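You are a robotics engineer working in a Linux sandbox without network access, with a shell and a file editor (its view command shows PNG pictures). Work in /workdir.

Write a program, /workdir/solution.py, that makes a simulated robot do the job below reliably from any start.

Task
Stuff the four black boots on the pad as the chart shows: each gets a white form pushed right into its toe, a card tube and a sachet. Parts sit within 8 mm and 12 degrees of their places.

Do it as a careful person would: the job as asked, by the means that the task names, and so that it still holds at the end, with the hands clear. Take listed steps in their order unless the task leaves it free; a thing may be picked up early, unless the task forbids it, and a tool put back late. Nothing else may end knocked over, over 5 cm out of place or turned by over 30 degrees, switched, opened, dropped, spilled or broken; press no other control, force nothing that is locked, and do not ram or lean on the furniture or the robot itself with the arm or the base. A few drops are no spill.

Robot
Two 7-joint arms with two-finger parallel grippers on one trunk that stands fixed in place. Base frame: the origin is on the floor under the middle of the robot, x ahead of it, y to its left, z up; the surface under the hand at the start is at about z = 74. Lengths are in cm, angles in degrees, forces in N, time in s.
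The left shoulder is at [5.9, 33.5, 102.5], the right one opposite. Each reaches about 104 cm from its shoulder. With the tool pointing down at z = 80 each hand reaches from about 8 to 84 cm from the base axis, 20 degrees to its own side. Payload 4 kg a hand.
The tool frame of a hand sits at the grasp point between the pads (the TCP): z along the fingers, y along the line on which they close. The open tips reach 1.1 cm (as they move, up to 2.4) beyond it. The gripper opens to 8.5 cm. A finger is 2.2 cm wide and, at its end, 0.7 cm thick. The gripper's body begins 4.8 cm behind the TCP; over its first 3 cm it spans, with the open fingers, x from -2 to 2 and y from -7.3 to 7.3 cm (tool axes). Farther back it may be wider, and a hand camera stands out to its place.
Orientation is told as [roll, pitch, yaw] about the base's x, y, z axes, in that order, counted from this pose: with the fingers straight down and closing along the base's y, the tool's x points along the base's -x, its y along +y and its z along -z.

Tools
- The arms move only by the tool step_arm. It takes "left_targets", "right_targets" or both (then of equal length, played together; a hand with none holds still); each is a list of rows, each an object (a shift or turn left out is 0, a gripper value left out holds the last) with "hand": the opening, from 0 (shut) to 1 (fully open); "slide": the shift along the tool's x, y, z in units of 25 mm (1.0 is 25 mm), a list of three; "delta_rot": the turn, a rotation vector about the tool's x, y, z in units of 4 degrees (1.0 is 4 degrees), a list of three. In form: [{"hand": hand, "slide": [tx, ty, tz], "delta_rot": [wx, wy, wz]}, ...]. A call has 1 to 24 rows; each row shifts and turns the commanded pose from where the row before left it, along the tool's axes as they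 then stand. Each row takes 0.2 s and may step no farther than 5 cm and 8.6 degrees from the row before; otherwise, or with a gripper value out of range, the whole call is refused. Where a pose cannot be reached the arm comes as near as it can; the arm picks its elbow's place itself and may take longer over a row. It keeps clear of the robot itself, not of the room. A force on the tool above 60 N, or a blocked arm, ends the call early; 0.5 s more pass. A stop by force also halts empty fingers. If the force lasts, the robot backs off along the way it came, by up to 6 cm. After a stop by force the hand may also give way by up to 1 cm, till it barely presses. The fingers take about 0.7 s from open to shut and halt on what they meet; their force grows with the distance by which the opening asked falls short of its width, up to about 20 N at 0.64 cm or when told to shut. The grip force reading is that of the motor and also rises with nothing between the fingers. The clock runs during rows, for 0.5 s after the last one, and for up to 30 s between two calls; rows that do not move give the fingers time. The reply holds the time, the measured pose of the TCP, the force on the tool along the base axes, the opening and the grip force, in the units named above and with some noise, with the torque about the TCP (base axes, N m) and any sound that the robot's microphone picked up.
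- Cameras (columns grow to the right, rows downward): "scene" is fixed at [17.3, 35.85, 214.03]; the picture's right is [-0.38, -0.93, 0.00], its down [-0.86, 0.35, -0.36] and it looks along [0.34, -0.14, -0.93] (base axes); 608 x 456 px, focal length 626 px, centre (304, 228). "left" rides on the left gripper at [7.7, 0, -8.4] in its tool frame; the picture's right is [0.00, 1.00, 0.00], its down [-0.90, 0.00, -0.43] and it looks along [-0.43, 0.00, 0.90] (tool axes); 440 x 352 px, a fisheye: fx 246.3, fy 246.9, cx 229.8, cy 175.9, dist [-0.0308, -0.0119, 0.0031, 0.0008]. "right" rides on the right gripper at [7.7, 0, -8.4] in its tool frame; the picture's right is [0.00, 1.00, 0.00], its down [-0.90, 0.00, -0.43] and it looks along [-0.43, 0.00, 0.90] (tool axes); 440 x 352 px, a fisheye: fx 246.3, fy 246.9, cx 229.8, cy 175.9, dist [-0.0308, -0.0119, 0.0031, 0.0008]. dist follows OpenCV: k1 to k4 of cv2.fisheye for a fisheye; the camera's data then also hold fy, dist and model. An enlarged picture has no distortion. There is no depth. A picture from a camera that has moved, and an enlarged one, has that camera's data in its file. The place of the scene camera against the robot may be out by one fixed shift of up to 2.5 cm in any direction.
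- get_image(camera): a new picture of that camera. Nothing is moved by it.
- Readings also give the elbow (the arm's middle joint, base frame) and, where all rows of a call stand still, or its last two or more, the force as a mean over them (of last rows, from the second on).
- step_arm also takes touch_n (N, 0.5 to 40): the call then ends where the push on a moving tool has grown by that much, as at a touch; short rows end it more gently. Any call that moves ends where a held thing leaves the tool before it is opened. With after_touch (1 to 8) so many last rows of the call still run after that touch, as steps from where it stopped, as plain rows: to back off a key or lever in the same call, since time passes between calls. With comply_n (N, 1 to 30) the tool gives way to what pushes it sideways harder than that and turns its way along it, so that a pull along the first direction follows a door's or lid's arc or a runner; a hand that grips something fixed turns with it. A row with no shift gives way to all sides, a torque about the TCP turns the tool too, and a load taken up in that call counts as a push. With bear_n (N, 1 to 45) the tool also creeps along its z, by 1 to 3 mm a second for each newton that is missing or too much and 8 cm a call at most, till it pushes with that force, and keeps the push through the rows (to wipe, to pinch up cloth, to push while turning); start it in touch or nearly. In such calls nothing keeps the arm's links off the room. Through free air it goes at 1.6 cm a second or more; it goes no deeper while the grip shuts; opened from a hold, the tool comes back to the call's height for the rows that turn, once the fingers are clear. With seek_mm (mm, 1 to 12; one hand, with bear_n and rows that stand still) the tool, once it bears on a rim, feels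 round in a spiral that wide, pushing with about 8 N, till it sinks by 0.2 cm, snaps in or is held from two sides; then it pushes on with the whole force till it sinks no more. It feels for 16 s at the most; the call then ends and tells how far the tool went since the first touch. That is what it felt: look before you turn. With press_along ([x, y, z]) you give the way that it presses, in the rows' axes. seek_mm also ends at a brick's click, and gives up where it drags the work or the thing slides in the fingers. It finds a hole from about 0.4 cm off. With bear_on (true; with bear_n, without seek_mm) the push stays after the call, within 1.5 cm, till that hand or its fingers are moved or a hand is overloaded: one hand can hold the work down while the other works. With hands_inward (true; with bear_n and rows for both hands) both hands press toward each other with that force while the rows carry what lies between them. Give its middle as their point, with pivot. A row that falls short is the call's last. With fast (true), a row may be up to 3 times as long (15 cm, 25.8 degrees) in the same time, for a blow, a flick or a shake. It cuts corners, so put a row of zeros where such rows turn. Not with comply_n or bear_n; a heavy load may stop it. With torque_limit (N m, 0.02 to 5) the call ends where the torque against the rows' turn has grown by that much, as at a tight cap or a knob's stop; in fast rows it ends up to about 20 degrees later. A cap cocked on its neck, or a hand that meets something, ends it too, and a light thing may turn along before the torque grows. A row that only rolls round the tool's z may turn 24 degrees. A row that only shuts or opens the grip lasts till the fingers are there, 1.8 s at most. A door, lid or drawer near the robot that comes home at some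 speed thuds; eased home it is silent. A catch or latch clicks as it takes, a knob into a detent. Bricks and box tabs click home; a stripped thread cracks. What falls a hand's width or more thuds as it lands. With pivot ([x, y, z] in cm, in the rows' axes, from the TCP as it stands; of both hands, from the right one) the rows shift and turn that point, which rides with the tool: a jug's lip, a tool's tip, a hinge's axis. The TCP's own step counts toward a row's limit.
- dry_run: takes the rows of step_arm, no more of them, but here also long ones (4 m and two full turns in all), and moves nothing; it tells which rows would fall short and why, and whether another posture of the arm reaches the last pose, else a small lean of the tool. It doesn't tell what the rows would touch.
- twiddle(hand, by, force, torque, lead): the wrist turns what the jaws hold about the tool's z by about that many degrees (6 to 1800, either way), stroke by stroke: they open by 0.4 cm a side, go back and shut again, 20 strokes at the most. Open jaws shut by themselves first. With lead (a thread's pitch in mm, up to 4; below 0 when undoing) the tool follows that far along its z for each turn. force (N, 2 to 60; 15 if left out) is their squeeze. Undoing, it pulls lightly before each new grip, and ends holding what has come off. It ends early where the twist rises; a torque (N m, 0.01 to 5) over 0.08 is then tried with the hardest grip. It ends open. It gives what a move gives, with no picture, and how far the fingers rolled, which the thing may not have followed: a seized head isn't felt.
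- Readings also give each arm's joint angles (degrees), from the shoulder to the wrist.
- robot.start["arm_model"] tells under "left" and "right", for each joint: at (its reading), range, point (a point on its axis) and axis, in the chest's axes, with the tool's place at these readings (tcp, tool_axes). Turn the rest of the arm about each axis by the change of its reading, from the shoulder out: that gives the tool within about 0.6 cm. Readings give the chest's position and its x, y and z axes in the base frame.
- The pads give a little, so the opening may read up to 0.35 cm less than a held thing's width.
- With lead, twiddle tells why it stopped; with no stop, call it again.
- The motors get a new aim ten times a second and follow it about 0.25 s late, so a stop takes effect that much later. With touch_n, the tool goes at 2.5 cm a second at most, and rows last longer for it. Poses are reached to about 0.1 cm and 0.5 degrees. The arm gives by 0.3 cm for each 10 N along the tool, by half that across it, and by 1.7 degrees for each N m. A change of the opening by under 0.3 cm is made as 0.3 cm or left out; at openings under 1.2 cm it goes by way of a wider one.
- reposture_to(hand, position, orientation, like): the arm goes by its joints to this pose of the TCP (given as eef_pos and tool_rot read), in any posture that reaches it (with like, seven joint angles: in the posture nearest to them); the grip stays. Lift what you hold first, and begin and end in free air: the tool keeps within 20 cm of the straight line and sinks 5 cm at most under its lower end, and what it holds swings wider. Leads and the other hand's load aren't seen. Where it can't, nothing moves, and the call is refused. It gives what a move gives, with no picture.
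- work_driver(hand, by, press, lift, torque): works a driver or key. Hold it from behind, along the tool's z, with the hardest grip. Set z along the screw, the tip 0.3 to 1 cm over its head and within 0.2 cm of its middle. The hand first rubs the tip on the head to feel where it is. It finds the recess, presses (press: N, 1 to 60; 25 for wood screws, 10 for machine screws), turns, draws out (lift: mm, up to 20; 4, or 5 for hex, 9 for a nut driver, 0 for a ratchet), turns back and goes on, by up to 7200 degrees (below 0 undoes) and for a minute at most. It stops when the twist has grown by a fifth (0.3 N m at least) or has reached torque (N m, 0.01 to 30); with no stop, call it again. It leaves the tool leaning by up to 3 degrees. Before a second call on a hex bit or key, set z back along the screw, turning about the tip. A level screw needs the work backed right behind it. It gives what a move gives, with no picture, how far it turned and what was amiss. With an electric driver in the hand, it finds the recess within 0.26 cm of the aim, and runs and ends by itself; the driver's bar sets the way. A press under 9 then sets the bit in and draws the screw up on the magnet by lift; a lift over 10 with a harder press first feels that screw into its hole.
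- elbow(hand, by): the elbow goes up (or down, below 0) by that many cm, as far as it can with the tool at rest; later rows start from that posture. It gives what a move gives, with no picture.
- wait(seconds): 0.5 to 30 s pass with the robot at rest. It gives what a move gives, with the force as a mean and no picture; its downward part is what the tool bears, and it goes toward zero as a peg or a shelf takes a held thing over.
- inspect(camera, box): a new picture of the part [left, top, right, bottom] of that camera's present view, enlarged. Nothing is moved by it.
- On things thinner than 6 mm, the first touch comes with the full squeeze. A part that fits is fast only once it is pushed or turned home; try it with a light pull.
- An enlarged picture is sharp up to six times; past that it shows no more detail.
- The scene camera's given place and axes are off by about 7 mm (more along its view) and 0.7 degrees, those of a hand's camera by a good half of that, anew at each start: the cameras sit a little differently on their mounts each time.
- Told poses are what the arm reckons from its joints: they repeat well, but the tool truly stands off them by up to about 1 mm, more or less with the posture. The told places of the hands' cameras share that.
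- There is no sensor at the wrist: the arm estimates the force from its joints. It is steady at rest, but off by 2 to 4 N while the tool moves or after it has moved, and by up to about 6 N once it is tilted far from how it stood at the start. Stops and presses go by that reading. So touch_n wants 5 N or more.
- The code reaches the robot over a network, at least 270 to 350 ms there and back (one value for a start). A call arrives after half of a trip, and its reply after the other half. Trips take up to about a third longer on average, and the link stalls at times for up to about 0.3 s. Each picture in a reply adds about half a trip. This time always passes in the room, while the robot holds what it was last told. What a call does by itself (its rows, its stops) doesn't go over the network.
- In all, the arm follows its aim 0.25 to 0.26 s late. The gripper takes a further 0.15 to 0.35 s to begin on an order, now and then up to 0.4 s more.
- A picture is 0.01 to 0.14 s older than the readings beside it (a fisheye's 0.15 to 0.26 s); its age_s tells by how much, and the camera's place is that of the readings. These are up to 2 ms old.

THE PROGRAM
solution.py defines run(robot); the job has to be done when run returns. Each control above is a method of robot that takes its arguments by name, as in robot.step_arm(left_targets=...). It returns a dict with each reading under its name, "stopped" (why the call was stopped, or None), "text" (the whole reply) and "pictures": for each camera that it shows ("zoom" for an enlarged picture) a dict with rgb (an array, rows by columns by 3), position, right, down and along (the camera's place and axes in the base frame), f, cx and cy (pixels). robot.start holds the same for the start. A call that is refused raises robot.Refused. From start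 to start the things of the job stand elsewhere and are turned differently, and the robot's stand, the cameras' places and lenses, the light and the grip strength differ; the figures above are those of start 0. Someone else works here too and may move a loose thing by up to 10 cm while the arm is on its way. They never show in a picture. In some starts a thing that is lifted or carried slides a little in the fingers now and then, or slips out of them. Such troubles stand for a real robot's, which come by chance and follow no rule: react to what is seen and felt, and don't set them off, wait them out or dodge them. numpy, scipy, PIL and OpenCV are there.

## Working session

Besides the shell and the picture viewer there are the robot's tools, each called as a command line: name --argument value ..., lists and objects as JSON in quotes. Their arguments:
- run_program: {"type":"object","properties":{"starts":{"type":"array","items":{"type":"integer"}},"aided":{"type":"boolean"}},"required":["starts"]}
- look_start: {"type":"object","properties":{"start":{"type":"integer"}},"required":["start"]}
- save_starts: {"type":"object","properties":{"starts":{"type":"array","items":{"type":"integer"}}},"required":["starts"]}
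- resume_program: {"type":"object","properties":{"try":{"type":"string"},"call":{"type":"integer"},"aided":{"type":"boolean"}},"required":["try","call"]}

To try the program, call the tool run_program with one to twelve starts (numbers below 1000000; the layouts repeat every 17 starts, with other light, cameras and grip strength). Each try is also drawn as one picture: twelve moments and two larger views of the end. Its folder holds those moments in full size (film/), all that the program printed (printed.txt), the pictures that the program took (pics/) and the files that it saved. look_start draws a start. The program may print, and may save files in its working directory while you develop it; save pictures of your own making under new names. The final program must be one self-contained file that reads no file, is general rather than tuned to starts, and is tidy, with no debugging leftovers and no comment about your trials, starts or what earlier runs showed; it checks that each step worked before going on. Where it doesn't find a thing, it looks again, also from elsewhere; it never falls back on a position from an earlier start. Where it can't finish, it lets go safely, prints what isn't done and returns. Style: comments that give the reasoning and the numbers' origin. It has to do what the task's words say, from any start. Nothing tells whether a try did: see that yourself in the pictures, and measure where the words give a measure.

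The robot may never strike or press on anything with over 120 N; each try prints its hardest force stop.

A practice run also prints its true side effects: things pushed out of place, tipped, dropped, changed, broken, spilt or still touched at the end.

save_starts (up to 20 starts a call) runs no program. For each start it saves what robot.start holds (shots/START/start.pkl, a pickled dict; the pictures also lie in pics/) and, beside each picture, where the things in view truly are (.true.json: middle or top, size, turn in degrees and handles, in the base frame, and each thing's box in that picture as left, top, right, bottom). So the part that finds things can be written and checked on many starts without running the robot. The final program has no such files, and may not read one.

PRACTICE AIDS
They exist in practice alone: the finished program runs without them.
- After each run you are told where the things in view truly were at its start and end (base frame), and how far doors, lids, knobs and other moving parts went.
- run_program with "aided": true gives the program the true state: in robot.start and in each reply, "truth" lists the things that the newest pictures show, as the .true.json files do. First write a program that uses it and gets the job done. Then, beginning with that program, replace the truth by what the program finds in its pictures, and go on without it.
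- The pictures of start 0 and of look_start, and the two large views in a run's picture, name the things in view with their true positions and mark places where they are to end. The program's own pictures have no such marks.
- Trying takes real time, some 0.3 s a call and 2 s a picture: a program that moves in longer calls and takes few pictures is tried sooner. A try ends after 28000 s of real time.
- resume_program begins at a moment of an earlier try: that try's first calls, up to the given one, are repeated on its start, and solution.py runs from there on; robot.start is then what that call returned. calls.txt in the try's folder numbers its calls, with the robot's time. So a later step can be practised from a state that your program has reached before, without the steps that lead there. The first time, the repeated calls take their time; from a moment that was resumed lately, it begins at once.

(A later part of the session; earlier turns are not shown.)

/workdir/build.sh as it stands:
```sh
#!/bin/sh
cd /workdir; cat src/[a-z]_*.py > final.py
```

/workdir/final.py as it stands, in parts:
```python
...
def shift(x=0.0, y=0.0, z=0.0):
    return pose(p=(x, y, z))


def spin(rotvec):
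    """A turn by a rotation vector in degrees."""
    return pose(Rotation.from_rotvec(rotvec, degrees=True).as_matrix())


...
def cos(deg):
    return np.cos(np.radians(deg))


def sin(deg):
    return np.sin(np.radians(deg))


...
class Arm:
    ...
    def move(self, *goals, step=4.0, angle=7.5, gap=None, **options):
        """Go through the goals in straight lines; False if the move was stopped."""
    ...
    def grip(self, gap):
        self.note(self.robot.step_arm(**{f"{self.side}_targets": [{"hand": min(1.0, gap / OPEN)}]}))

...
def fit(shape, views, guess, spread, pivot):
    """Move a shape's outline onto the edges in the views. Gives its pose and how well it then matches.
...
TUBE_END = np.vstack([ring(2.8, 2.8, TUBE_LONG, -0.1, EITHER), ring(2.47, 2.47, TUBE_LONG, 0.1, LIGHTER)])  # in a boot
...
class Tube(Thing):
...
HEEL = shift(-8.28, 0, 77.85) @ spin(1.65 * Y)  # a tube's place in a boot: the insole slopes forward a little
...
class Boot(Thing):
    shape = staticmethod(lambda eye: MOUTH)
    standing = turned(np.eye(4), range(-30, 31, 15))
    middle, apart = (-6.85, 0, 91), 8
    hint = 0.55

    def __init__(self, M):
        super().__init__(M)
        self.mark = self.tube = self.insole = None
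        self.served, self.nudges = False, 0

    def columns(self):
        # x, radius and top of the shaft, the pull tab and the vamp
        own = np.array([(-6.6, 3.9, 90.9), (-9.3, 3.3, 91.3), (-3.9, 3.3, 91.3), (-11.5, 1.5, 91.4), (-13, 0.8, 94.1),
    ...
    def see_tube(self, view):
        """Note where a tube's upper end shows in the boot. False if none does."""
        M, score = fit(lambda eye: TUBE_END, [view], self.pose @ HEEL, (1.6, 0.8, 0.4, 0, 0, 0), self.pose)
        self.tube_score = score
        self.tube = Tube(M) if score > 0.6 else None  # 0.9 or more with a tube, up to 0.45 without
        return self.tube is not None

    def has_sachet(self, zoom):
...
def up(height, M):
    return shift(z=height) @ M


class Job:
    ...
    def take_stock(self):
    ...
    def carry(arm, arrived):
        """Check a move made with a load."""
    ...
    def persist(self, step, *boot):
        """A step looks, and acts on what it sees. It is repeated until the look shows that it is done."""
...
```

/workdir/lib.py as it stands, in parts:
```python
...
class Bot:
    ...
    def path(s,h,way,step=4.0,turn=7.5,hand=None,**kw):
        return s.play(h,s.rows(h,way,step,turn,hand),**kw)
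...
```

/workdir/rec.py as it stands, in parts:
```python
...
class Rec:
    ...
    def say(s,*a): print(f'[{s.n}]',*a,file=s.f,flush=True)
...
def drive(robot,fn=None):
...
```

```bash
cd /workdir; sed -n 260,490p src/h_job.py
```

```text
    def form_step(self, boot):
        view = self.inspect(boot, [self.left])
        if not self.on_mark(boot):
            return False
        x = boot.tongue(view)
        if x is None:
            self.bring_form(boot)
        elif x < HOME:
            self.push_form(boot, x)
        return x is not None and x >= HOME

    def bring_form(self, boot):
        arm, way = self.left, [form_in(boot, *station) for station in WAY_IN]

        def merit(form, grip):
            M = form.pose @ grip.pose
            poses = [M @ shift(z=-back) for back in (0, 3, 6, 10)] + [up(4, M), up(11, M)]
            inside = arm.slack([F @ grip.pose for F in way[1:]]).min()
            return min(self.merit(arm, poses, 2.6, self.columns(form), 1.5), inside, 4) - self.dislike(arm, grip) - form.centre[0] / 50

        forms = self.known(Form)
        choices = [(merit(form, grip), form, grip) for form in forms if form.upright for grip in TONGUE_GRIPS]
        best, form, grip = max(choices, key=first, default=(-99, forms[0], None))
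        if best < -12:
            return self.right_form(form)
        form.grip = grip
        self.approach(self.use(arm), form, [lambda M: M @ shift(z=-10), lambda M: M @ shift(z=-4)])
        self.take(arm, form, 6)
        self.carry(arm, arm.travel(arm.within_reach(way[0] @ grip.pose), then=[F @ grip.pose for F in way[1:]]))
        self.check_hold(arm, boot, (0.15, 0, 0, 0, 5, 0), 0)
        way = [F @ inv(form.in_hand) for F in way]
        self.carry(arm, arm.move(way[1], step=1.5))
        arm.move(*way[2:], step=0.5, angle=3, touch_n=8)
        self.carry(arm, put(arm.pose, form.in_hand[:3, 3])[2] < 84)  # from here on it slides down by itself
        arm.let_go()
        arm.move(arm.aim @ shift(z=-3), up(3, arm.aim @ shift(z=-6)), step=0.8)

    def right_form(self, form):
        """Take a form that has fallen over, or lies awkwardly, by its rear edge and set it on its feet, nose first."""
        room, takes = self.columns(form), []
        for arm, grip in itertools.product(self.arms, WALL_GRIPS):
            poses = [form.pose @ grip.pose @ shift(z=-back) for back in (0, 3, 7)]
            takes.append((self.merit(arm, poses + [up(12, poses[0])], grip.opening, room, 0.8) - self.dislike(arm, grip), arm, grip))
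        places = [self.pad @ shift(x, y, TABLE) for x in range(-10, 15, 4) for y in range(32, 49, 4)]
        places.sort(key=lambda M: -min(5, clearance([up(5, M)], np.vstack([FORM[:, ::5, :] * (1, 1, 0)]).reshape(-1, 3), room + (0, 0, 0, 99))))
        # With its tip on the table it falls back on its feet from up to 67 degrees.
        goals = [(pitch / 8, M @ shift(7.9, 0, 0.8) @ spin(yaw * Z) @ spin(pitch * Y) @ shift(-7.9, 0, -0.5))
                 for M in places[:4] for yaw in (0, -20, 20) for pitch in (10, 20, 30, 40, 50)]
        plans = []
        for taking, arm, grip in sorted(takes, key=first)[-16:]:
            for dislike, M in goals:
                poses = [M @ grip.pose, up(8, M @ grip.pose), M @ grip.pose @ shift(z=-5)]
                placing = self.merit(arm, poses, 3.2, room, 1.5)
                plans.append((min(taking, 3) + min(placing, 3) - dislike, min(taking, placing), arm, grip, M))
        _, least, arm, form.grip, M = max(plans, key=first)
        if least < -8:
            raise Lost("no arm gets at the form")
        self.approach(self.use(arm), form, [lambda M: M @ shift(z=-7)])
        self.take(arm, form, 8)
        goal = M @ form.grip.pose
        self.carry(arm, arm.travel(up(5, goal), then=[goal]))
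        arm.move(goal, step=0.5, touch_n=7)
        arm.let_go(3.2)
        arm.move(arm.aim @ shift(z=-5), step=1)
        form.pose = M
        self.rummage(form.centre, Form)

    def push_form(self, boot, x):
        """The shut fingers go down behind the tongue and push it forward, leaning so as to clear the mouth."""
        arm = self.working
        start = max(x - 1.5, -10.9)
        lean = max(-21, 5.3 * (start + 6.3))
        way = [(start + 0.3, 95, 0.6 * lean), (start, 91, lean), (start, tongue_height(x) - 0.9, lean)]
        way += [(a, np.interp(a, (-10.5, -6.5, -4.9), (86.8, 85.5, 85.3)), min(9, 5.3 * (a + 6.2)))
                for a in np.linspace(start + 0.8, -4.85, 5)]
        way += [(-5.3, 85.8, 5), (-6, 95, 3)]
        way = max(([boot.pose @ shift(x, 0, z) @ spin(-lean * Y) @ spin(roll * Z) @ DOWN @ shift(z=-2.4) for x, z, lean in way]
                   for roll in (90, -90)), key=lambda poses: arm.slack(poses).min())
        require(arm.travel(way[0], 0, way[1:]), "the arm was stopped")
        arm.move(*way[1:3], step=0.6, touch_n=7)
        if put(arm.pose, 2.4 * Z)[2] < tongue_height(x) + 0.3:
            arm.move(*way[3:-2], step=0.4, angle=3)
            arm.move(way[-2], step=1)
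        arm.move(way[-1], step=1)

    # ------------------------------------------------------------ step 3: the tube

    def tube_step(self, boot):
        there = boot.see_tube(self.inspect(boot))
        if not self.on_mark(boot):
            return False
        if not there:
            self.bring_tube(boot)
        elif norm((boot.tube.pose - boot.pose @ HEEL)[:2, 3]) > 0.5:
            self.shift_tube(boot)
        else:
            return True

    @staticmethod
    def heel_goals(boot):
        return [(0, boot.pose @ HEEL @ spin(yaw * Z)) for yaw in YAWS]

    def bring_tube(self, boot):
        arm, tube, place = self.plan(self.known(Tube), TUBE_GRIPS, self.heel_goals(boot), (12, 18), 0.8)
        self.approach(arm, tube, [lambda M: up(5, M)])
        self.take(arm, tube, 4)
        aside = shift(*-6 * unit(place[:3, 0] * (1, 1, 0)))  # lets the camera see the boot's mouth past the tube
        self.carry(arm, arm.travel(arm.within_reach(aside @ up(19, place)), then=[up(18, place), place]))
        self.check_hold(arm, boot, (0.4, 0.15, 0.4, 0, 4, 0), 0.6)
        self.stand_tube(arm, boot, [18 * Z, 15 * Z])

    def shift_tube(self, boot, by_way_of=(0.2 * Z,)):
        """Lift the tube just off the insole and stand it on its place anew."""
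        tube = boot.tube
        arm, _, place = self.plan([tube], TUBE_GRIPS, self.heel_goals(boot), (5, 5), 0.8)
        require(arm.travel(up(4, tube.pose @ tube.grip.pose), 7.5, [tube.pose @ tube.grip.pose]), "the arm was stopped")
        self.take(arm, tube, 0.2)
        self.stand_tube(arm, boot, by_way_of)

    def stand_tube(self, arm, boot, by_way_of):
        """Put the held tube on the heel, after the given offsets from there."""
        held, goal = arm.aim @ arm.load.in_hand, boot.pose @ HEEL
        square = spin(np.degrees(np.cross(held[:3, 2], goal[:3, 2])))
        place = shift(*goal[:3, 3]) @ square @ shift(*-held[:3, 3]) @ arm.aim
        self.carry(arm, arm.move(*[shift(*offset) @ place for offset in by_way_of], step=1.5))
        arm.move(up(0.05, place), step=0.5, touch_n=7)
        self.carry(arm, arm.pose[2, 3] < place[2, 3] + 1.2)  # it may have slid down in the fingers by this much
        arm.let_go()
        arm.move(up(4, arm.aim), step=1.2)

    # ------------------------------------------------------------ step 4: the sachet

    def sachet_step(self, boot):
        if not self.tube_step(boot):
            return False
        zoom = self.working.zoom(put(boot.tube.pose, 4.5 * Z))
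        if not boot.has_sachet(zoom):
            self.bring_sachet(boot)
        elif (aside := boot.sachet_lean(zoom)) is not None and norm(aside) < 1.42 and boot.nudges < 3:
            self.right_sachet(boot, unit(aside))
        else:
            return True

    def right_sachet(self, boot, aside):
        """Stand up a sachet that leans on the wall: the tube is moved within its play, so that its hollow takes an edge.

        It rises all the while, which keeps the sachet's corner from sticking and draws its top up.
        """
        boot.nudges += 1
        ahead = np.cross(aside, Z) * np.sign(np.cross(aside, Z) @ boot.pose[:3, 0])
        corners = [0.15 * Z, 0.95 * ahead + 2.8 * Z, 1.15 * ahead + 0.15 * Z, 0.4 * ahead + 0.15 * Z,
                   -0.15 * ahead + 2.8 * Z, -0.35 * ahead + 0.15 * Z, 0.15 * Z]
        self.shift_tube(boot, np.vstack([np.linspace(a, b, 10) for a, b in zip(corners, corners[1:])]))

    def bring_sachet(self, boot):
        if not self.at_hand(Sachet):
            rack = self.sought = self.known(Rack)[0]
            view = self.look_at(rack.centre, 26, [self.right])
            if not rack.refit([view]):
                self.loose.remove(rack)
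                raise Trouble("the rack is not where it was")
            self.loose += rack.sachets(view)
        # Let go with its width along the boot and its edge at the front wall, which slopes under it, it slides
        # down in the wall's hollow and stays upright. Held by its edges it goes less deep, and may have to lean.
        top, sachets = put(boot.tube.pose, TUBE_LONG * Z), self.known(Sachet)
        flat_ones = all(abs(sachet.pose[2, 1]) > 0.9 for sachet in sachets)
        ways = [(1.5, lean) for lean in (0, -8, -16)] if flat_ones else [(2.5, 0)]
        goals = [(abs((yaw + 90) % 180 - 90) / 10 - lean / 4, flat(*top, heading(boot.pose) + yaw) @ spin(lean * X) @ shift(z=-depth))
                 for yaw in YAWS for depth, lean in ways]
        arm, sachet, drop = self.plan(sachets, EDGE_GRIPS if flat_ones else FACE_GRIPS, goals, (7, 7), 0.1)
        racks = [rack for rack in self.at_hand(Rack) if norm(rack.centre - sachet.centre) < 9]
        self.approach(arm, sachet, [lambda M: up(6, M)], *racks[:1])  # a sachet in a slot shows only its edge
        self.take(arm, sachet, 6)
        self.carry(arm, arm.travel(up(5, drop), then=[drop]))
        view = arm.look().behind(put(arm.pose @ sachet.in_hand, sachet.hull))
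        require(boot.see_tube(view), "the tube is not where it was")
        drop = shift(*(put(boot.tube.pose, TUBE_LONG * Z) - top) * (1, 1, 0)) @ drop
        self.carry(arm, arm.move(up(4.5, drop), step=1))
        self.carry(arm, arm.move(drop, shift(*0.14 * boot.pose[:3, 0]) @ drop, step=0.4, touch_n=6))
        arm.let_go()
        boot.served = True
        arm.move(up(5, arm.aim), step=1.5)

    # ------------------------------------------------------------ the whole

    def persist(self, step, *boot):
        """A step looks, and acts on what it sees. It is repeated until the look shows that it is done."""
        troubles, self.tried = 0, []
        for _ in range(14):
            self.sought = None
            try:
                if step(*boot):
                    return True
            except Trouble as trouble:
                print(f"Trouble: {trouble}.")
                troubles += 1
                with contextlib.suppress(Trouble):
                    self.recover()
                if troubles == 5 or isinstance(trouble, Lost):
                    break
        return False

    def run(self):
        undone = []
        if not self.persist(self.take_stock):
            undone.append("all of it: the boots were not found")
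        boots = [] if undone else list(self.boots)
        # The sachets come twice: the second round is a last look at each boot, its tube and its sachet.
        for name, step, order in (("form", self.form_step, 1), ("tube", self.tube_step, 1),
                                  ("sachet", self.sachet_step, -1), ("last check", self.sachet_step, 1)):
            for boot in boots[::order]:
                if not self.persist(step, boot):
                    undone.append(f"boot {self.boots.index(boot) + 1} from the left, from the {name} on")
                    boots.remove(boot)
        with contextlib.suppress(Trouble):
            self.working.park()
        print("Not done: " + "; ".join(undone) + "." if undone else "Done: each boot has its form, tube and sachet.")


def run(robot):
    Job(robot).run()
```

```bash
cd /workdir; for d in $(ls runs | cut -d_ -f1 | sort -u | tail -12); do echo $d $(ls -d runs/${d}_* | wc -l) $(stat -c %y runs/${d}_*/calls.txt | sort | tail -1 | cut -c1-19); done; cat drops.py | head -60; cat exp1.py | head -70; cat zs.py
```

```text
016 4 1970-01-01 00:00:00
017 12 1970-01-01 00:00:00
018 4 1970-01-01 00:00:00
019 4 1970-01-01 00:00:00
020 4 1970-01-01 00:00:00
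021 1 1970-01-01 00:00:00
022 1 1970-01-01 00:00:00
023 3 1970-01-01 00:00:00
024 2 1970-01-01 00:00:00
025 1 1970-01-01 00:00:00
026 4 1970-01-01 00:00:00
027 3 1970-01-01 00:00:00
from vis import *
import sys
for run in sys.argv[1:]:
    R=ds.load(run); log=R['log']
    for i,e in enumerate(log):
        if e['name']=='get_image' and e['tag']=='sachet_step':
            side=e['kw']['camera']; rel=[x for x in log[i:] if 'let_go' in x['tag']]; after=[x for x in log[i:] if x['name']=='get_image' and 'inspect' in x['tag']]
            if not rel or not after: continue
            rd=rel[0]['read']; tool=pose(Rotation.from_euler('xyz',rd[side+'_tool_rot'],degrees=True).as_matrix(),rd[side+'_eef_pos'])@DOWN; p=put(tool,(0,0,2)); b=after[0]
            T=truth(b,'tube',p[:2]); Bt=truth(b,'black boot',p[:2]+(8,0)); B=flat(*Bt['centre'][:2],0,Bt['yaw']); s=truth(b,'sachet',p[:2]) if truth(b,'sachet') else None; f=lambda c:put(inv(B),c)
            print(run,side[0],'az',round((heading(tool)-Bt['yaw'])%180),'tool',round(np.degrees(np.arccos(-tool[2,2]))),'tube',f(T['centre'])[:2],T['tilt'],'rel',f(p),'->',(f(s['centre']),s['tilt'],round((s['yaw']-Bt['yaw'])%180)) if s and norm(s['centre'][:2]-p[:2])<3 else None)
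from final import *
def state(job,r,boot,tag):
    boot.see_tube(job.inspect(boot)); z=job.working.zoom(put(boot.tube.pose,4.5*Z)); a=boot.sachet_lean(z)
    H=boot.pose@HEEL; T=[e for e in r.log if e['truth'] and e['name']=='get_image'][-1]['truth']
    S=[t for t in T if 'sachet' in t['name'] and norm(t['centre']-H[:3,3])<7]
    tilt=S[0]['tilt'] if S else 99
    r.say('STATE',tag,'%.0f/%.1f'%boot.seam,*(['t%d'%tilt,'(%.1f %.1f)'%tuple(put(inv(H),S[0]['centre'])[:2]),'y%d'%round((S[0]['yaw']-heading(H)+90)%180-90)] if S else []),'T%.1f'%norm((inv(H)@boot.tube.pose)[:2,3]))
    return a,tilt
def stroke(job,boot,way,s=1):
    """way: rows of (ahead, toward the lean side, lift, twist, rows)"""
    tube=boot.tube
    grips=[g for g in TUBE_GRIPS if -g.pose[2,2]>0.9]
    arm,_,place=job.plan([tube],grips,job.heel_goals(boot),(5,5),0.8)
    arm.travel(up(4,tube.pose@tube.grip.pose),7.5,[tube.pose@tube.grip.pose]); job.take(arm,tube,0.15)
    H=boot.pose@HEEL; held=arm.aim@arm.load.in_hand
    base=shift(*H[:3,3])@spin(np.degrees(np.cross(held[:3,2],H[:3,2])))@shift(*-held[:3,3])@arm.aim
    P=[]; last=np.array([0,0,0.15,0])
    for *q,n in way:
        for w,a,z,tw in np.linspace(last,q,n+1)[1:]: P.append(H@flat(w,s*a,z,s*tw)@inv(H)@base)
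        last=q
    arm.move(*P,step=2,angle=8); job.stand_tube(arm,boot,[0.15*Z])

def go(job,r):
    job.take_stock()
    for b in job.boots: job.persist(job.tube_step,b)
    s=1
    for k,b in enumerate(job.boots[::-1]):
      try:
        job.tube_step(b); job.bring_sachet(b); a,tilt=state(job,r,b,'DROP'); b.nudges=k
        for i in range(3):
            if a is None:
                s=-s; stroke(job,b,[(0,-0.7,4,0,5),(0.8,-0.7,4,0,2),(0.8,0.75,4,0,1),(0.8,0.75,4,0,2),(0.3,0.2,4,0,2),(0.2,0,0.2,0,3)],s); a,tilt=state(job,r,b,'upset')
            if 24<tilt<99: break
            if a is not None: job.right_sachet(b,unit(a)); a,tilt=state(job,r,b,'>')
      except Exception as e: r.say('STATE >',repr(e)[:80])
"""dev: contact sheet of the last zoom pictures of unaided runs"""
import glob,sys,cv2,numpy as np,ds
ims=[];lab=[]
n=int(sys.argv[2]) if len(sys.argv)>2 else 4
for d in sorted(glob.glob(f'/workdir/runs/{sys.argv[1]}')):
    Zs=sorted(glob.glob(d+'/pics/*zoom*.png'))
    for f in Zs[-n:]:
        im=cv2.imread(f)[...,::-1]; ims.append(im[70:370,70:370]); lab.append(d.split('start')[1]+' '+f.split('/')[-1][:3])
ds.sheet(ims,lab,cols=8,sc=float(sys.argv[3]) if len(sys.argv)>3 else 0.55,g=0.35)
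```

```bash
cd /workdir; grep -h STATE runs/02[1-7]*/log.txt | awk '{print $3,$4,$5,$6,$7,$8}' | grep -v "^> [A-Z]" | sort -k3.2 -n | awk '{printf "%s %s %s%s | ", $3,$2,$4,$5} END{print ""}' | fold -w 220; grep -n "STATE\|stopped\|SHIFT\|tube_in" runs/027_start101/log.txt | sed -n 1,200p | tail -60
```

```text
t1 11/1.2 (0.10.0) | t1 12/0.6 (0.20.3) | t1 12/0.9 (0.4-0.0) | t2 12/1.0 (0.30.0) | t1 13/0.5 (0.1-0.0) | t1 13/0.9 (0.2-0.2) | t1 13/1.1 (0.30.1) | T0.1 14/0.3  | t1 14/0.3 (0.2-0.2) | t1 14/0.4 (0.3-0.0) | t1 14/1.1 (
0.30.1) | T0.2 15/0.2  | T0.1 15/0.3  | t1 15/0.3 (0.2-0.1) | t1 15/0.7 (0.1-0.1) | t1 16/0.3 (0.1-0.1) | T0.1 17/0.1  | t1 17/0.1 (0.2-0.0) | t1 17/0.3 (0.10.1) | t1 18/0.2 (0.20.1) | t1 22/0.3 (0.2-0.1) | T0.1 23/0.3  
| t20 30/1.4 (0.10.6) | t18 32/1.4 (0.0-0.4) | t20 38/1.3 (-0.00.4) | t18 39/1.4 (0.2-0.7) | t90 -0.2 (-0.3-0.0) | t30 -1.5 (0.4-0.1) | t1 0.0 (0.20.0) | t1 12/0.2 (-0.10.2) | t1 13/0.3 (0.10.1) | T0.1 14/1.2  | t1 16/0.
1 (-0.1-0.0) | T0.1 18/0.2  | t1 20/0.3 (0.1-0.3) | T0.3 21/0.2  | t1 24/0.3 (-0.0-0.1) | t1 26/0.2 (-0.0-0.2) | t13 30/1.2 (-0.2-0.4) | t15 32/1.3 (0.20.6) | t21 32/1.3 (0.20.5) | t14 32/1.4 (0.1-0.6) | t18 34/1.2 (-0.1
0.6) | t16 35/1.3 (-0.0-0.5) | t16 38/1.5 (0.5-0.5) | t19 40/1.5 (-0.1-0.8) | t20 43/1.4 (0.40.8) | T0.0 44/1.4  | t34 -0.2 (0.5-0.1) | t90 -0.3 (-0.4-0.1) | t1 0.3 (0.20.2) | t30 -1.5 (0.3-0.1) | t90 0.0 (-0.5-0.1) | t1
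 0.1 (0.50.2) | t1 11/0.3 (0.40.0) | t2 14/0.3 (0.50.2) | t2 14/1.1 (0.3-0.1) | t1 15/1.1 (0.5-0.0) | t2 16/0.1 (0.5-0.1) | t1 17/0.1 (0.40.1) | t2 17/0.2 (0.40.0) | T0.2 19/-0.2  | t15 21/1.1 (0.40.4) | t2 24/0.3 (0.4-0
.2) | t12 29/1.2 (0.40.7) | t14 30/1.2 (0.40.7) | t13 36/1.2 (0.4-0.4) | t14 37/1.4 (0.10.8) | t15 38/1.4 (0.30.7) | T0.2 42/1.4  | T0.1 44/1.4  | t1 0.0 (0.60.2) | t34 0.0 (0.20.1) | t90 0.0 (-0.6-0.2) | t2 10/0.2 (0.60
.1) | t2 11/0.2 (0.70.1) | t2 11/0.9 (0.30.1) | t2 12/0.3 (0.60.0) | t2 12/1.2 (0.8-0.0) | t2 13/1.1 (0.80.0) | t2 14/0.2 (0.8-0.0) | t2 14/0.9 (0.70.2) | t1 14/1.1 (0.4-0.1) | t2 15/0.2 (0.60.0) | t2 15/0.3 (0.5-0.2) | 
T0.2 15/0.4  | t2 15/0.5 (0.6-0.2) | t2 15/0.5 (0.70.1) | T0.2 15/1.2  | T0.1 16/0.3  | t2 16/0.3 (0.8-0.0) | t2 17/0.1 (0.5-0.0) | t2 17/0.2 (0.6-0.0) | T0.2 19/0.1  | t2 19/0.1 (0.6-0.0) | t2 19/0.2 (0.7-0.3) | T0.1 19
/0.3  | t2 21/0.2 (0.6-0.1) | t10 23/0.9 (0.60.2) | t12 27/1.1 (0.50.6) | t8 28/0.8 (0.6-0.2) | t8 29/0.7 (0.5-0.3) | [ aside 0.1-0.9] | [ aside 0.1-0.9] | [ aside 0.2-0.8] | [ aside 0.2-0.9] | [ aside 0.2-1.1] | [-0. as
ide -0.1]tube | [-0.1 aside -0.3]tube | [0. aside 0.]tube | [0.1 aside 0.2]tube | [ aside 0.1-1.1] | [-0. aside 0.4]tube | [ aside 0.1-0.8] | [0. aside 0.3]tube | [ aside 0.1-0.6] | [ aside 0.1-1.1] | [ aside 0.1-0.9] | 
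[ aside 0.2-0.8] | [-0. aside -0.1]tube | t11 -1.0 (0.6-0.5) | t15 -0.9 (0.6-0.7) | t15 -1.0 (0.7-0.5) | t20 -1.2 (0.6-0.5) | t34 -1.5 (0.4-0.1) | t2 11/1.1 (0.40.0) | t2 12/0.4 (0.5-0.1) | t2 12/0.4 (0.70.0) | t1 13/-0.
1 (0.50.1) | t2 13/0.4 (0.4-0.0) | t2 13/0.6 (0.3-0.1) | t2 13/0.6 (0.4-0.2) | t2 13/1.4 (0.50.1) | t2 14/0.4 (0.5-0.2) | t1 15/0.2 (0.4-0.0) | t1 15/0.3 (0.60.0) | T0.4 15/0.5  | T0.3 15/0.6  | t1 16/0.0 (0.40.1) | T0.1
 16/0.7  | t2 17/0.6 (0.5-0.2) | t2 18/0.3 (0.5-0.1) | t15 18/0.9 (0.80.1) | t2 20/0.2 (0.6-0.1) | t2 20/0.2 (0.6-0.1) | t14 20/1.0 (0.70.3) | t15 29/1.3 (0.40.7) | t12 30/0.9 (0.40.6) | t13 30/1.1 (0.30.6) | t13 30/1.3 
(0.3-0.5) | t14 30/1.3 (0.40.5) | t10 31/1.2 (0.80.7) | t12 31/1.3 (0.7-0.5) | t15 31/1.4 (0.50.6) | T0.3 32/0.8  | T0.2 32/0.9  | t14 32/1.0 (0.6-0.6) | t11 32/1.2 (0.6-0.6) | t13 32/1.2 (0.40.6) | t16 32/1.4 (0.20.7) |
 t20 32/1.4 (0.30.6) | t16 33/1.1 (0.20.6) | t13 33/1.2 (0.50.5) | t12 34/1.3 (0.30.8) | t15 34/1.3 (0.5-0.8) | t22 34/1.5 (0.10.5) | t12 35/1.4 (0.20.7) | t18 35/1.4 (0.2-0.8) | t20 35/1.5 (0.2-0.6) | t13 36/1.3 (0.20.7
) | t15 36/1.3 (0.4-0.4) | t15 37/1.1 (-0.0-0.4) | t19 37/1.5 (0.4-0.6) | T0.1 38/1.4  | t10 39/1.2 (0.60.6) | t14 39/1.2 (0.3-0.5) | t22 39/1.4 (0.10.6) | t11 40/1.1 (0.4-0.5) | T0.1 40/1.4  | t21 40/1.5 (0.2-0.7) | t11
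 41/1.2 (0.5-0.6) | t15 41/1.4 (0.1-0.7) | t16 41/1.4 (0.70.7) | T0.3 42/1.2  | T0.1 42/1.5  | t19 42/1.5 (0.1-0.8) | T0.3 43/1.5  | T0.2 44/1.2  | t21 44/1.4 (0.40.5) | t19 46/1.5 (-0.0-0.8) | T0.3 47/1.5  | T0.2 49/1.4
  | 
36:[148] tube_in 0.98 [-0.12  0.03 -0.01] err [-0.18  0.15] yaw 4.0 tilt 1
40:[160] tube_in 0.88 [-0.13  0.03 -0.03] err [-0.2   0.14] yaw 4.0 tilt 1
43:[167] tube_in 0.98 [-0.1   0.03 -0.01] err [-0.18  0.15] yaw 4.0 tilt 1
45:[168] STATE DROP 14/1.1 t1 (0.4 -0.1) y2 T0.1
48:[181] tube_in 0.98 [ 0.13 -0.09 -0.01] err [-0.08  0.1 ] yaw 5.0 tilt 2
50:[182] STATE upset 34/1.3 t15 (0.5 -0.8) y4 T0.2
52:[193] SHIFTED 1
54:[196] tube_in 0.98 [-0.16  0.1  -0.  ] err [-0.18  0.2 ] yaw 5.0 tilt 1
56:[197] STATE > 38/1.3 t20 (-0.0 0.4) y6 T0.2
58:[208] SHIFTED 1
60:[211] tube_in 0.97 [-0.11  0.16 -0.  ] err [-0.22  0.15] yaw 5.0 tilt 1
62:[212] STATE > 13/0.9 t1 (0.2 -0.2) y-2 T0.2
65:[225] tube_in 0.98 [ 0.52  0.02 -0.03] err [-0.12  0.16] yaw 6.0 tilt 2
67:[226] STATE upset 41/1.4 t16 (0.7 0.7) y-7 T0.5
69:[237] SHIFTED 1
71:[240] tube_in 0.98 [-0.12  0.   -0.  ] err [-0.15  0.14] yaw 6.0 tilt 1
73:[241] STATE > 14/1.1 t1 (0.3 0.1) y-10 T0.1
75:[244] tube_in 0.97 [ 0.13 -0.19 -0.01] err [-0.09  0.18] yaw -161.0 tilt 2
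78:[256] tube_in 0.91 [ 0.25 -0.35 -0.05] err [0.03 0.01] yaw -161.0 tilt 2
81:[263] tube_in 0.94 [ 0.17 -0.19 -0.1 ] err [-0.05  0.02] yaw -161.0 tilt 2
83:[264] STATE DROP 19/0.2 t2 (0.7 -0.3) y0 T0.2
86:[277] tube_in 0.95 [ 0.24 -0.02 -0.1 ] err [-0.1  -0.03] yaw -161.0 tilt 2
88:[278] STATE upset 18/0.9 t15 (0.8 0.1) y0 T0.2
91:[291] tube_in 0.57 False False
92:[291] STATE > AttributeError("'NoneType' object has no attribute 'pose'")
94:[294] tube_in 0.95 [-0.    0.08 -0.07] err [-0.12 -0.03] yaw -1.0 tilt 1
97:[303] tube_in 0.93 [ 0.07  0.1  -0.08] err [-0.06 -0.01] yaw -1.0 tilt 1
100:[310] tube_in 0.94 [ 0.04  0.07 -0.1 ] err [-0.23 -0.04] yaw -1.0 tilt 1
102:[311] STATE DROP 15/0.2 t2 (0.6 0.0) y1 T0.1
105:[324] tube_in 0.94 [-0.01  0.03 -0.08] err [-0.17  0.03] yaw -1.0 tilt 1
107:[325] STATE upset 39/1.2 t14 (0.3 -0.5) y-3 T0.0
109:[336] SHIFTED 1
111:[339] tube_in 0.95 [-0.02  0.01 -0.07] err [-0.14  0.01] yaw -1.0 tilt 1
113:[340] STATE > 14/0.3 t1 (0.2 -0.2) y-8 T0.0
116:[353] tube_in 0.94 [ 0.14 -0.02 -0.08] err [-0.11 -0.03] yaw -2.0 tilt 1
118:[354] STATE upset 44/1.4 t21 (0.4 0.5) y-9 T0.1
120:[365] SHIFTED 1
122:[368] tube_in 0.94 [ 0.    0.09 -0.08] err [-0.12 -0.02] yaw -2.0 tilt 1
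124:[369] STATE > 15/0.3 t1 (0.2 -0.1) y-5 T0.1
127:[382] tube_in 0.95 [ 0.19 -0.07 -0.09] err [-0.04 -0.08] yaw -2.0 tilt 2
129:[383] STATE upset 41/1.2 t11 (0.5 -0.6) y-4 T0.2
131:[394] SHIFTED 1
133:[397] tube_in 0.94 [-0.12  0.02 -0.09] err [-0.16  0.04] yaw -2.0 tilt 1
135:[398] STATE > 16/0.3 t1 (0.1 -0.1) y1 T0.1
137:[401] tube_in 0.94 [ 0.12 -0.01 -0.1 ] err [-0.06 -0.11] yaw -70.0 tilt 2
140:[410] tube_in 0.98 [ 0.16  0.04 -0.  ] err [-0.02 -0.07] yaw -70.0 tilt 2
143:[417] tube_in 0.94 [ 0.12 -0.01 -0.09] err [-0.07 -0.12] yaw -70.0 tilt 2
145:[418] STATE DROP 16/0.3 T0.1
148:[431] tube_in 0.93 [-0.39  0.16 -0.08] err [-0.08 -0.03] yaw -70.0 tilt 1
150:[432] STATE upset 15/0.5 T0.4
153:[445] tube_in 0.94 [ 0.3   0.08 -0.07] err [-0.09 -0.06] yaw -71.0 tilt 2
155:[446] STATE upset 42/1.2 T0.3
157:[457] SHIFTED 1
159:[460] tube_in 0.94 [-0.13  0.02 -0.1 ] err [-0.14  0.  ] yaw -75.0 tilt 1
161:[461] STATE > 23/0.3 T0.1
164:[474] tube_in 0.94 [-0.16  0.17 -0.08] err [-0.06 -0.09] yaw -75.0 tilt 2
166:[475] STATE upset 44/1.2 T0.2
168:[486] SHIFTED 1
170:[489] tube_in 0.94 [-0.06  0.1  -0.09] err [-0.18 -0.03] yaw -75.0 tilt 1
172:[490] STATE > 17/0.1 T0.1
```

```bash
cd /workdir; cp -r src src_old27; python - <<'E'
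import re
def sub(f,a,b):
    s=open(f).read(); assert s.count(a)==1,(f,a,s.count(a)); open(f,'w').write(s.replace(a,b))
sub('src/f_things.py','''        M, score = fit(lambda eye: TUBE_END, [view], self.pose @ HEEL, (1.6, 0.8, 0.4, 0, 0, 0), self.pose)
        self.tube_score = score
        self.tube = Tube(M) if score > 0.6 else None  # 0.9 or more with a tube, up to 0.45 without
        return self.tube is not None
''','''        self.tube = None
        for height in (0, 0.8):  # it may have come down on its sachet
            guess = shift(z=height) @ self.pose @ HEEL
            M, score = fit(lambda eye: TUBE_END, [view], guess, (1.6, 0.8, 0.4, 0, 0, 0), self.pose)
            self.tube_score = score
            if score > 0.68:  # 0.87 or more with a tube, up to 0.51 without
                self.tube = Tube(M)
                break
        return self.tube is not None
''')
sub('src/f_things.py','''    middle, apart = (-6.85, 0, 91), 8
''','''    middle, apart = (-6.85, 0, 91), 8
    hull = np.array(list(itertools.product((-13, 0, 13), (-5, 5), (75, 85))))
''')
E
cat > exp2.py <<'E'
"""dev: the real job on some boots, with deliberate releases"""
from final import *
import final as F
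def dropper(job,r,faults):
    take=job.take; rng=np.random.default_rng(int(abs(r.start['left_eef_pos'][0])*100))
    def t(arm,thing,lift):
        take(arm,thing,lift)
        if faults.get(thing.name) and thing not in [b.tube for b in job.boots] and not getattr(thing,'again',0) and not job.__dict__.get('cool'):
            h,tilt,aside=faults[thing.name].pop(0); a=rng.uniform(0,360); job.cool=1
            p=arm.aim[:3,3]; M=shift(*p+(aside*cos(a),aside*sin(a),h))@spin(tilt*np.array([cos(a),sin(a),0]))@shift(*-p)@arm.aim
            arm.move(up(h,arm.aim),M); arm.grip(thing.grip.release+1); arm.grip(thing.grip.squeeze); r.say('DROPPED',thing.name,h,tilt,aside)
            job.carry(arm,True)
    job.take=t
def steps(job,r,step,boots):
    for b in boots:
        job.cool=0; ok=job.persist(step,b); r.say('RESULT',step.__name__,ok,'t',r.last['t'])
def go(job,r):
    dropper(job,r,dict(tube=[(5,18,0),(8,18,0)],sachet=[(2,0,9),(3,10,4)]))
    job.take_stock()
    steps(job,r,job.tube_step,job.boots[:2]); steps(job,r,job.sachet_step,job.boots[:2])
def forms(job,r):
    dropper(job,r,dict(form=[(8,0,0),(14,20,0),(12,35,0)]))
    job.take_stock()
    steps(job,r,job.form_step,job.boots[:3])
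E
./build.sh; cat > solution.py <<'E'
import sys; sys.path.insert(0,'/workdir')
from rec import drive
import exp2
def run(robot): drive(robot,exp2.go)
E
```

```text
(no output)
```

run_program --starts '[2,5,11]' --aided true

```text
start 2: the program ran to its end; ended at 516 s after 268 calls; force stops 0; side effects: none; picture: runs/028_start2/film.png
truly, at the start (base frame, cm): marked boot pad middle [52.2, 16.2, 74.2], turned -94.0 degrees; left black boot middle [53.5, 34.3, 84.2], turned -4.0 degrees; right black boot middle [52.6, 23.2, 84.2], turned -4.0 degrees; left black boot middle [51.5, 9.2, 84.2], turned -4.0 degrees; right black boot middle [50.7, -2.0, 84.2], turned -4.0 degrees; white shoe form middle [40.5, 48.5, 78.9], turned -7.0 degrees; card tube middle [56.0, -20.3, 82.0], turned -129.0 degrees; silica gel sachet middle [42.3, -16.2, 77.1], turned -89.0 degrees; white shoe form middle [42.0, 58.7, 78.9], turned -5.0 degrees; card tube middle [53.7, -36.7, 82.0], turned -65.0 degrees; silica gel sachet middle [42.4, -23.3, 77.1], turned -89.0 degrees; white shoe form middle [62.5, 48.4, 78.9], turned -6.0 degrees; card tube middle [66.3, -17.5, 82.0], turned -128.0 degrees; silica gel sachet middle [47.3, -16.1, 77.1], turned -89.0 degrees; white shoe form middle [65.4, 62.1, 78.9], turned 16.0 degrees; card tube middle [62.8, -29.7, 82.0], turned 161.0 degrees
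truly, at the end (base frame, cm): marked boot pad middle [52.2, 16.2, 74.2], turned -94.0 degrees; left black boot middle [53.5, 34.3, 84.2], turned -4.0 degrees; right black boot middle [52.6, 23.2, 84.2], turned -4.0 degrees; left black boot middle [51.5, 9.2, 84.2], turned -4.0 degrees; right black boot middle [50.6, -1.9, 84.2], turned -5.0 degrees; white shoe form middle [40.5, 48.5, 78.9], turned -7.0 degrees; card tube middle [62.0, -14.0, 77.0], turned -37.0 degrees; silica gel sachet middle [41.8, -10.2, 77.0], turned -88.0 degrees; white shoe form middle [42.0, 58.7, 78.9], turned -5.0 degrees; card tube middle [53.7, -36.7, 82.0], turned -65.0 degrees; silica gel sachet middle [42.5, -25.8, 76.6], turned -87.0 degrees; white shoe form middle [62.5, 48.4, 78.9], turned -6.0 degrees; card tube middle [45.5, 34.9, 85.7], turned -145.0 degrees; white shoe form middle [65.4, 62.1, 78.9], turned 16.0 degrees; card tube middle [44.9, 23.6, 85.7], turned -168.0 degrees; silica gel sachet middle [45.2, 23.5, 80.3], turned 176.0 degrees
[77] Trouble: the tube slipped out.
[127] Trouble: the tube slipped out.
[183] Trouble: the sachet slipped out.
[228] Trouble: the sachet slipped out.
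cpu 55 calls 268 t 514.4

start 5: the program ran to its end; ended at 653 s after 322 calls; force stops 0; side effects: none; picture: runs/028_start5/film.png
truly, at the start (base frame, cm): marked boot pad middle [57.2, 11.8, 74.2], turned -92.0 degrees; left black boot middle [57.8, 30.0, 84.2], turned -2.0 degrees; right black boot middle [57.4, 18.8, 84.2], turned -2.0 degrees; left black boot middle [56.9, 4.8, 84.2], turned -2.0 degrees; right black boot middle [56.5, -6.3, 84.2], turned -2.0 degrees; white shoe form middle [46.9, 43.0, 78.9], turned 3.0 degrees; card tube middle [80.6, -16.3, 82.0], turned -4.0 degrees; silica gel sachet middle [50.1, -19.1, 77.1], turned -90.0 degrees; white shoe form middle [46.2, 57.1, 78.9], turned 3.0 degrees; card tube middle [61.9, -38.5, 82.0], turned 13.0 degrees; silica gel sachet middle [50.2, -26.3, 77.1], turned -90.0 degrees; white shoe form middle [66.2, 44.3, 78.9], turned 0.0 degrees; card tube middle [82.4, -28.1, 82.0], turned -163.0 degrees; silica gel sachet middle [55.1, -19.0, 77.1], turned -90.0 degrees; white shoe form middle [67.5, 55.0, 78.9], turned -3.0 degrees; card tube middle [64.0, -23.1, 82.0], turned -104.0 degrees
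truly, at the end (base frame, cm): marked boot pad middle [57.2, 11.8, 74.2], turned -92.0 degrees; left black boot middle [57.8, 30.0, 84.2], turned -2.0 degrees; right black boot middle [57.4, 18.8, 84.2], turned -2.0 degrees; left black boot middle [56.9, 4.8, 84.2], turned -2.0 degrees; right black boot middle [56.4, -6.1, 84.2], turned -4.0 degrees; white shoe form middle [46.9, 43.0, 78.9], turned 3.0 degrees; card tube middle [72.0, -24.6, 76.7], turned -46.0 degrees; silica gel sachet middle [51.8, -19.9, 76.6], turned -88.0 degrees; white shoe form middle [46.2, 57.1, 78.9], turned 3.0 degrees; card tube middle [61.9, -38.5, 82.0], turned 13.0 degrees; silica gel sachet middle [46.1, -30.8, 76.0], turned -178.0 degrees; white shoe form middle [66.2, 44.3, 78.9], turned 0.0 degrees; card tube middle [49.6, 18.9, 85.7], turned -137.0 degrees; silica gel sachet middle [49.9, 18.8, 80.3], turned 178.0 degrees; white shoe form middle [67.5, 55.0, 78.9], turned -3.0 degrees; card tube middle [49.6, 30.5, 85.7], turned -77.0 degrees
[75] Trouble: the tube slipped out.
[125] Trouble: the tube slipped out.
[180] Trouble: the sachet slipped out.
[241] Trouble: the hand met something.
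[266] Trouble: the sachet slipped out.
[289] Trouble: the sachet is not between the fingers.
cpu 75 calls 322 t 651.1

start 11: the program ran to its end; ended at 867 s after 438 calls; force stops 0; side effects: none; picture: runs/028_start11/film.png
truly, at the start (base frame, cm): marked boot pad middle [55.0, 16.5, 74.2], turned -90.0 degrees; left black boot middle [54.9, 34.7, 84.2], turned 0.0 degrees; right black boot middle [54.9, 23.6, 84.2], turned 0.0 degrees; left black boot middle [54.9, 9.5, 84.2], turned 0.0 degrees; right black boot middle [54.9, -1.6, 84.2], turned 0.0 degrees; white shoe form middle [42.1, 48.4, 78.9], turned -3.0 degrees; card tube middle [54.2, -19.6, 82.0], turned -83.0 degrees; silica gel sachet middle [40.5, -16.7, 77.1], turned -101.0 degrees; white shoe form middle [41.5, 59.6, 78.9], turned -7.0 degrees; card tube middle [63.0, -21.1, 82.0], turned -173.0 degrees; silica gel sachet middle [39.1, -23.8, 77.1], turned -101.0 degrees; white shoe form middle [62.5, 47.0, 78.9], turned -4.0 degrees; card tube middle [62.8, -12.4, 82.0], turned -137.0 degrees; silica gel sachet middle [45.4, -17.7, 77.1], turned -101.0 degrees; white shoe form middle [62.7, 58.4, 78.9], turned -5.0 degrees; card tube middle [62.2, -36.2, 82.0], turned -24.0 degrees
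truly, at the end (base frame, cm): marked boot pad middle [55.0, 16.6, 74.2], turned -90.0 degrees; left black boot middle [54.9, 34.7, 84.2], turned 0.0 degrees; right black boot middle [54.9, 23.6, 84.2], turned 0.0 degrees; left black boot middle [54.9, 9.5, 84.2], turned 0.0 degrees; right black boot middle [54.9, -1.6, 84.2], turned 0.0 degrees; white shoe form middle [42.1, 48.4, 78.9], turned -3.0 degrees; card tube middle [62.4, -13.6, 76.9], turned -44.0 degrees; silica gel sachet middle [40.5, -16.7, 77.1], turned -101.0 degrees; white shoe form middle [41.5, 59.6, 78.9], turned -7.0 degrees; card tube middle [46.8, 23.3, 85.7], turned -144.0 degrees; silica gel sachet middle [39.1, -23.8, 77.1], turned -101.0 degrees; white shoe form middle [62.5, 47.0, 78.9], turned -4.0 degrees; card tube middle [46.8, 34.9, 85.7], turned -83.0 degrees; silica gel sachet middle [45.4, -17.7, 77.1], turned -101.0 degrees; white shoe form middle [62.7, 58.4, 78.9], turned -5.0 degrees; card tube middle [62.2, -36.2, 82.0], turned -24.0 degrees
[76] Trouble: the tube slipped out.
[123] Trouble: the tube slipped out.
[174] Trouble: the rack is not where it was.
[201] Trouble: the sachet is not where it was.
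[228] Trouble: the sachet is not where it was.
[255] Trouble: the sachet is not where it was.
[282] Trouble: the sachet is not where it was.
[309] Trouble: the sachet is not where it was.
[336] Trouble: the sachet is not where it was.
[363] Trouble: the sachet is not where it was.
[390] Trouble: the sachet is not where it was.
[417] Trouble: the arm was stopped.
cpu 158 calls 438 t 860.6
```

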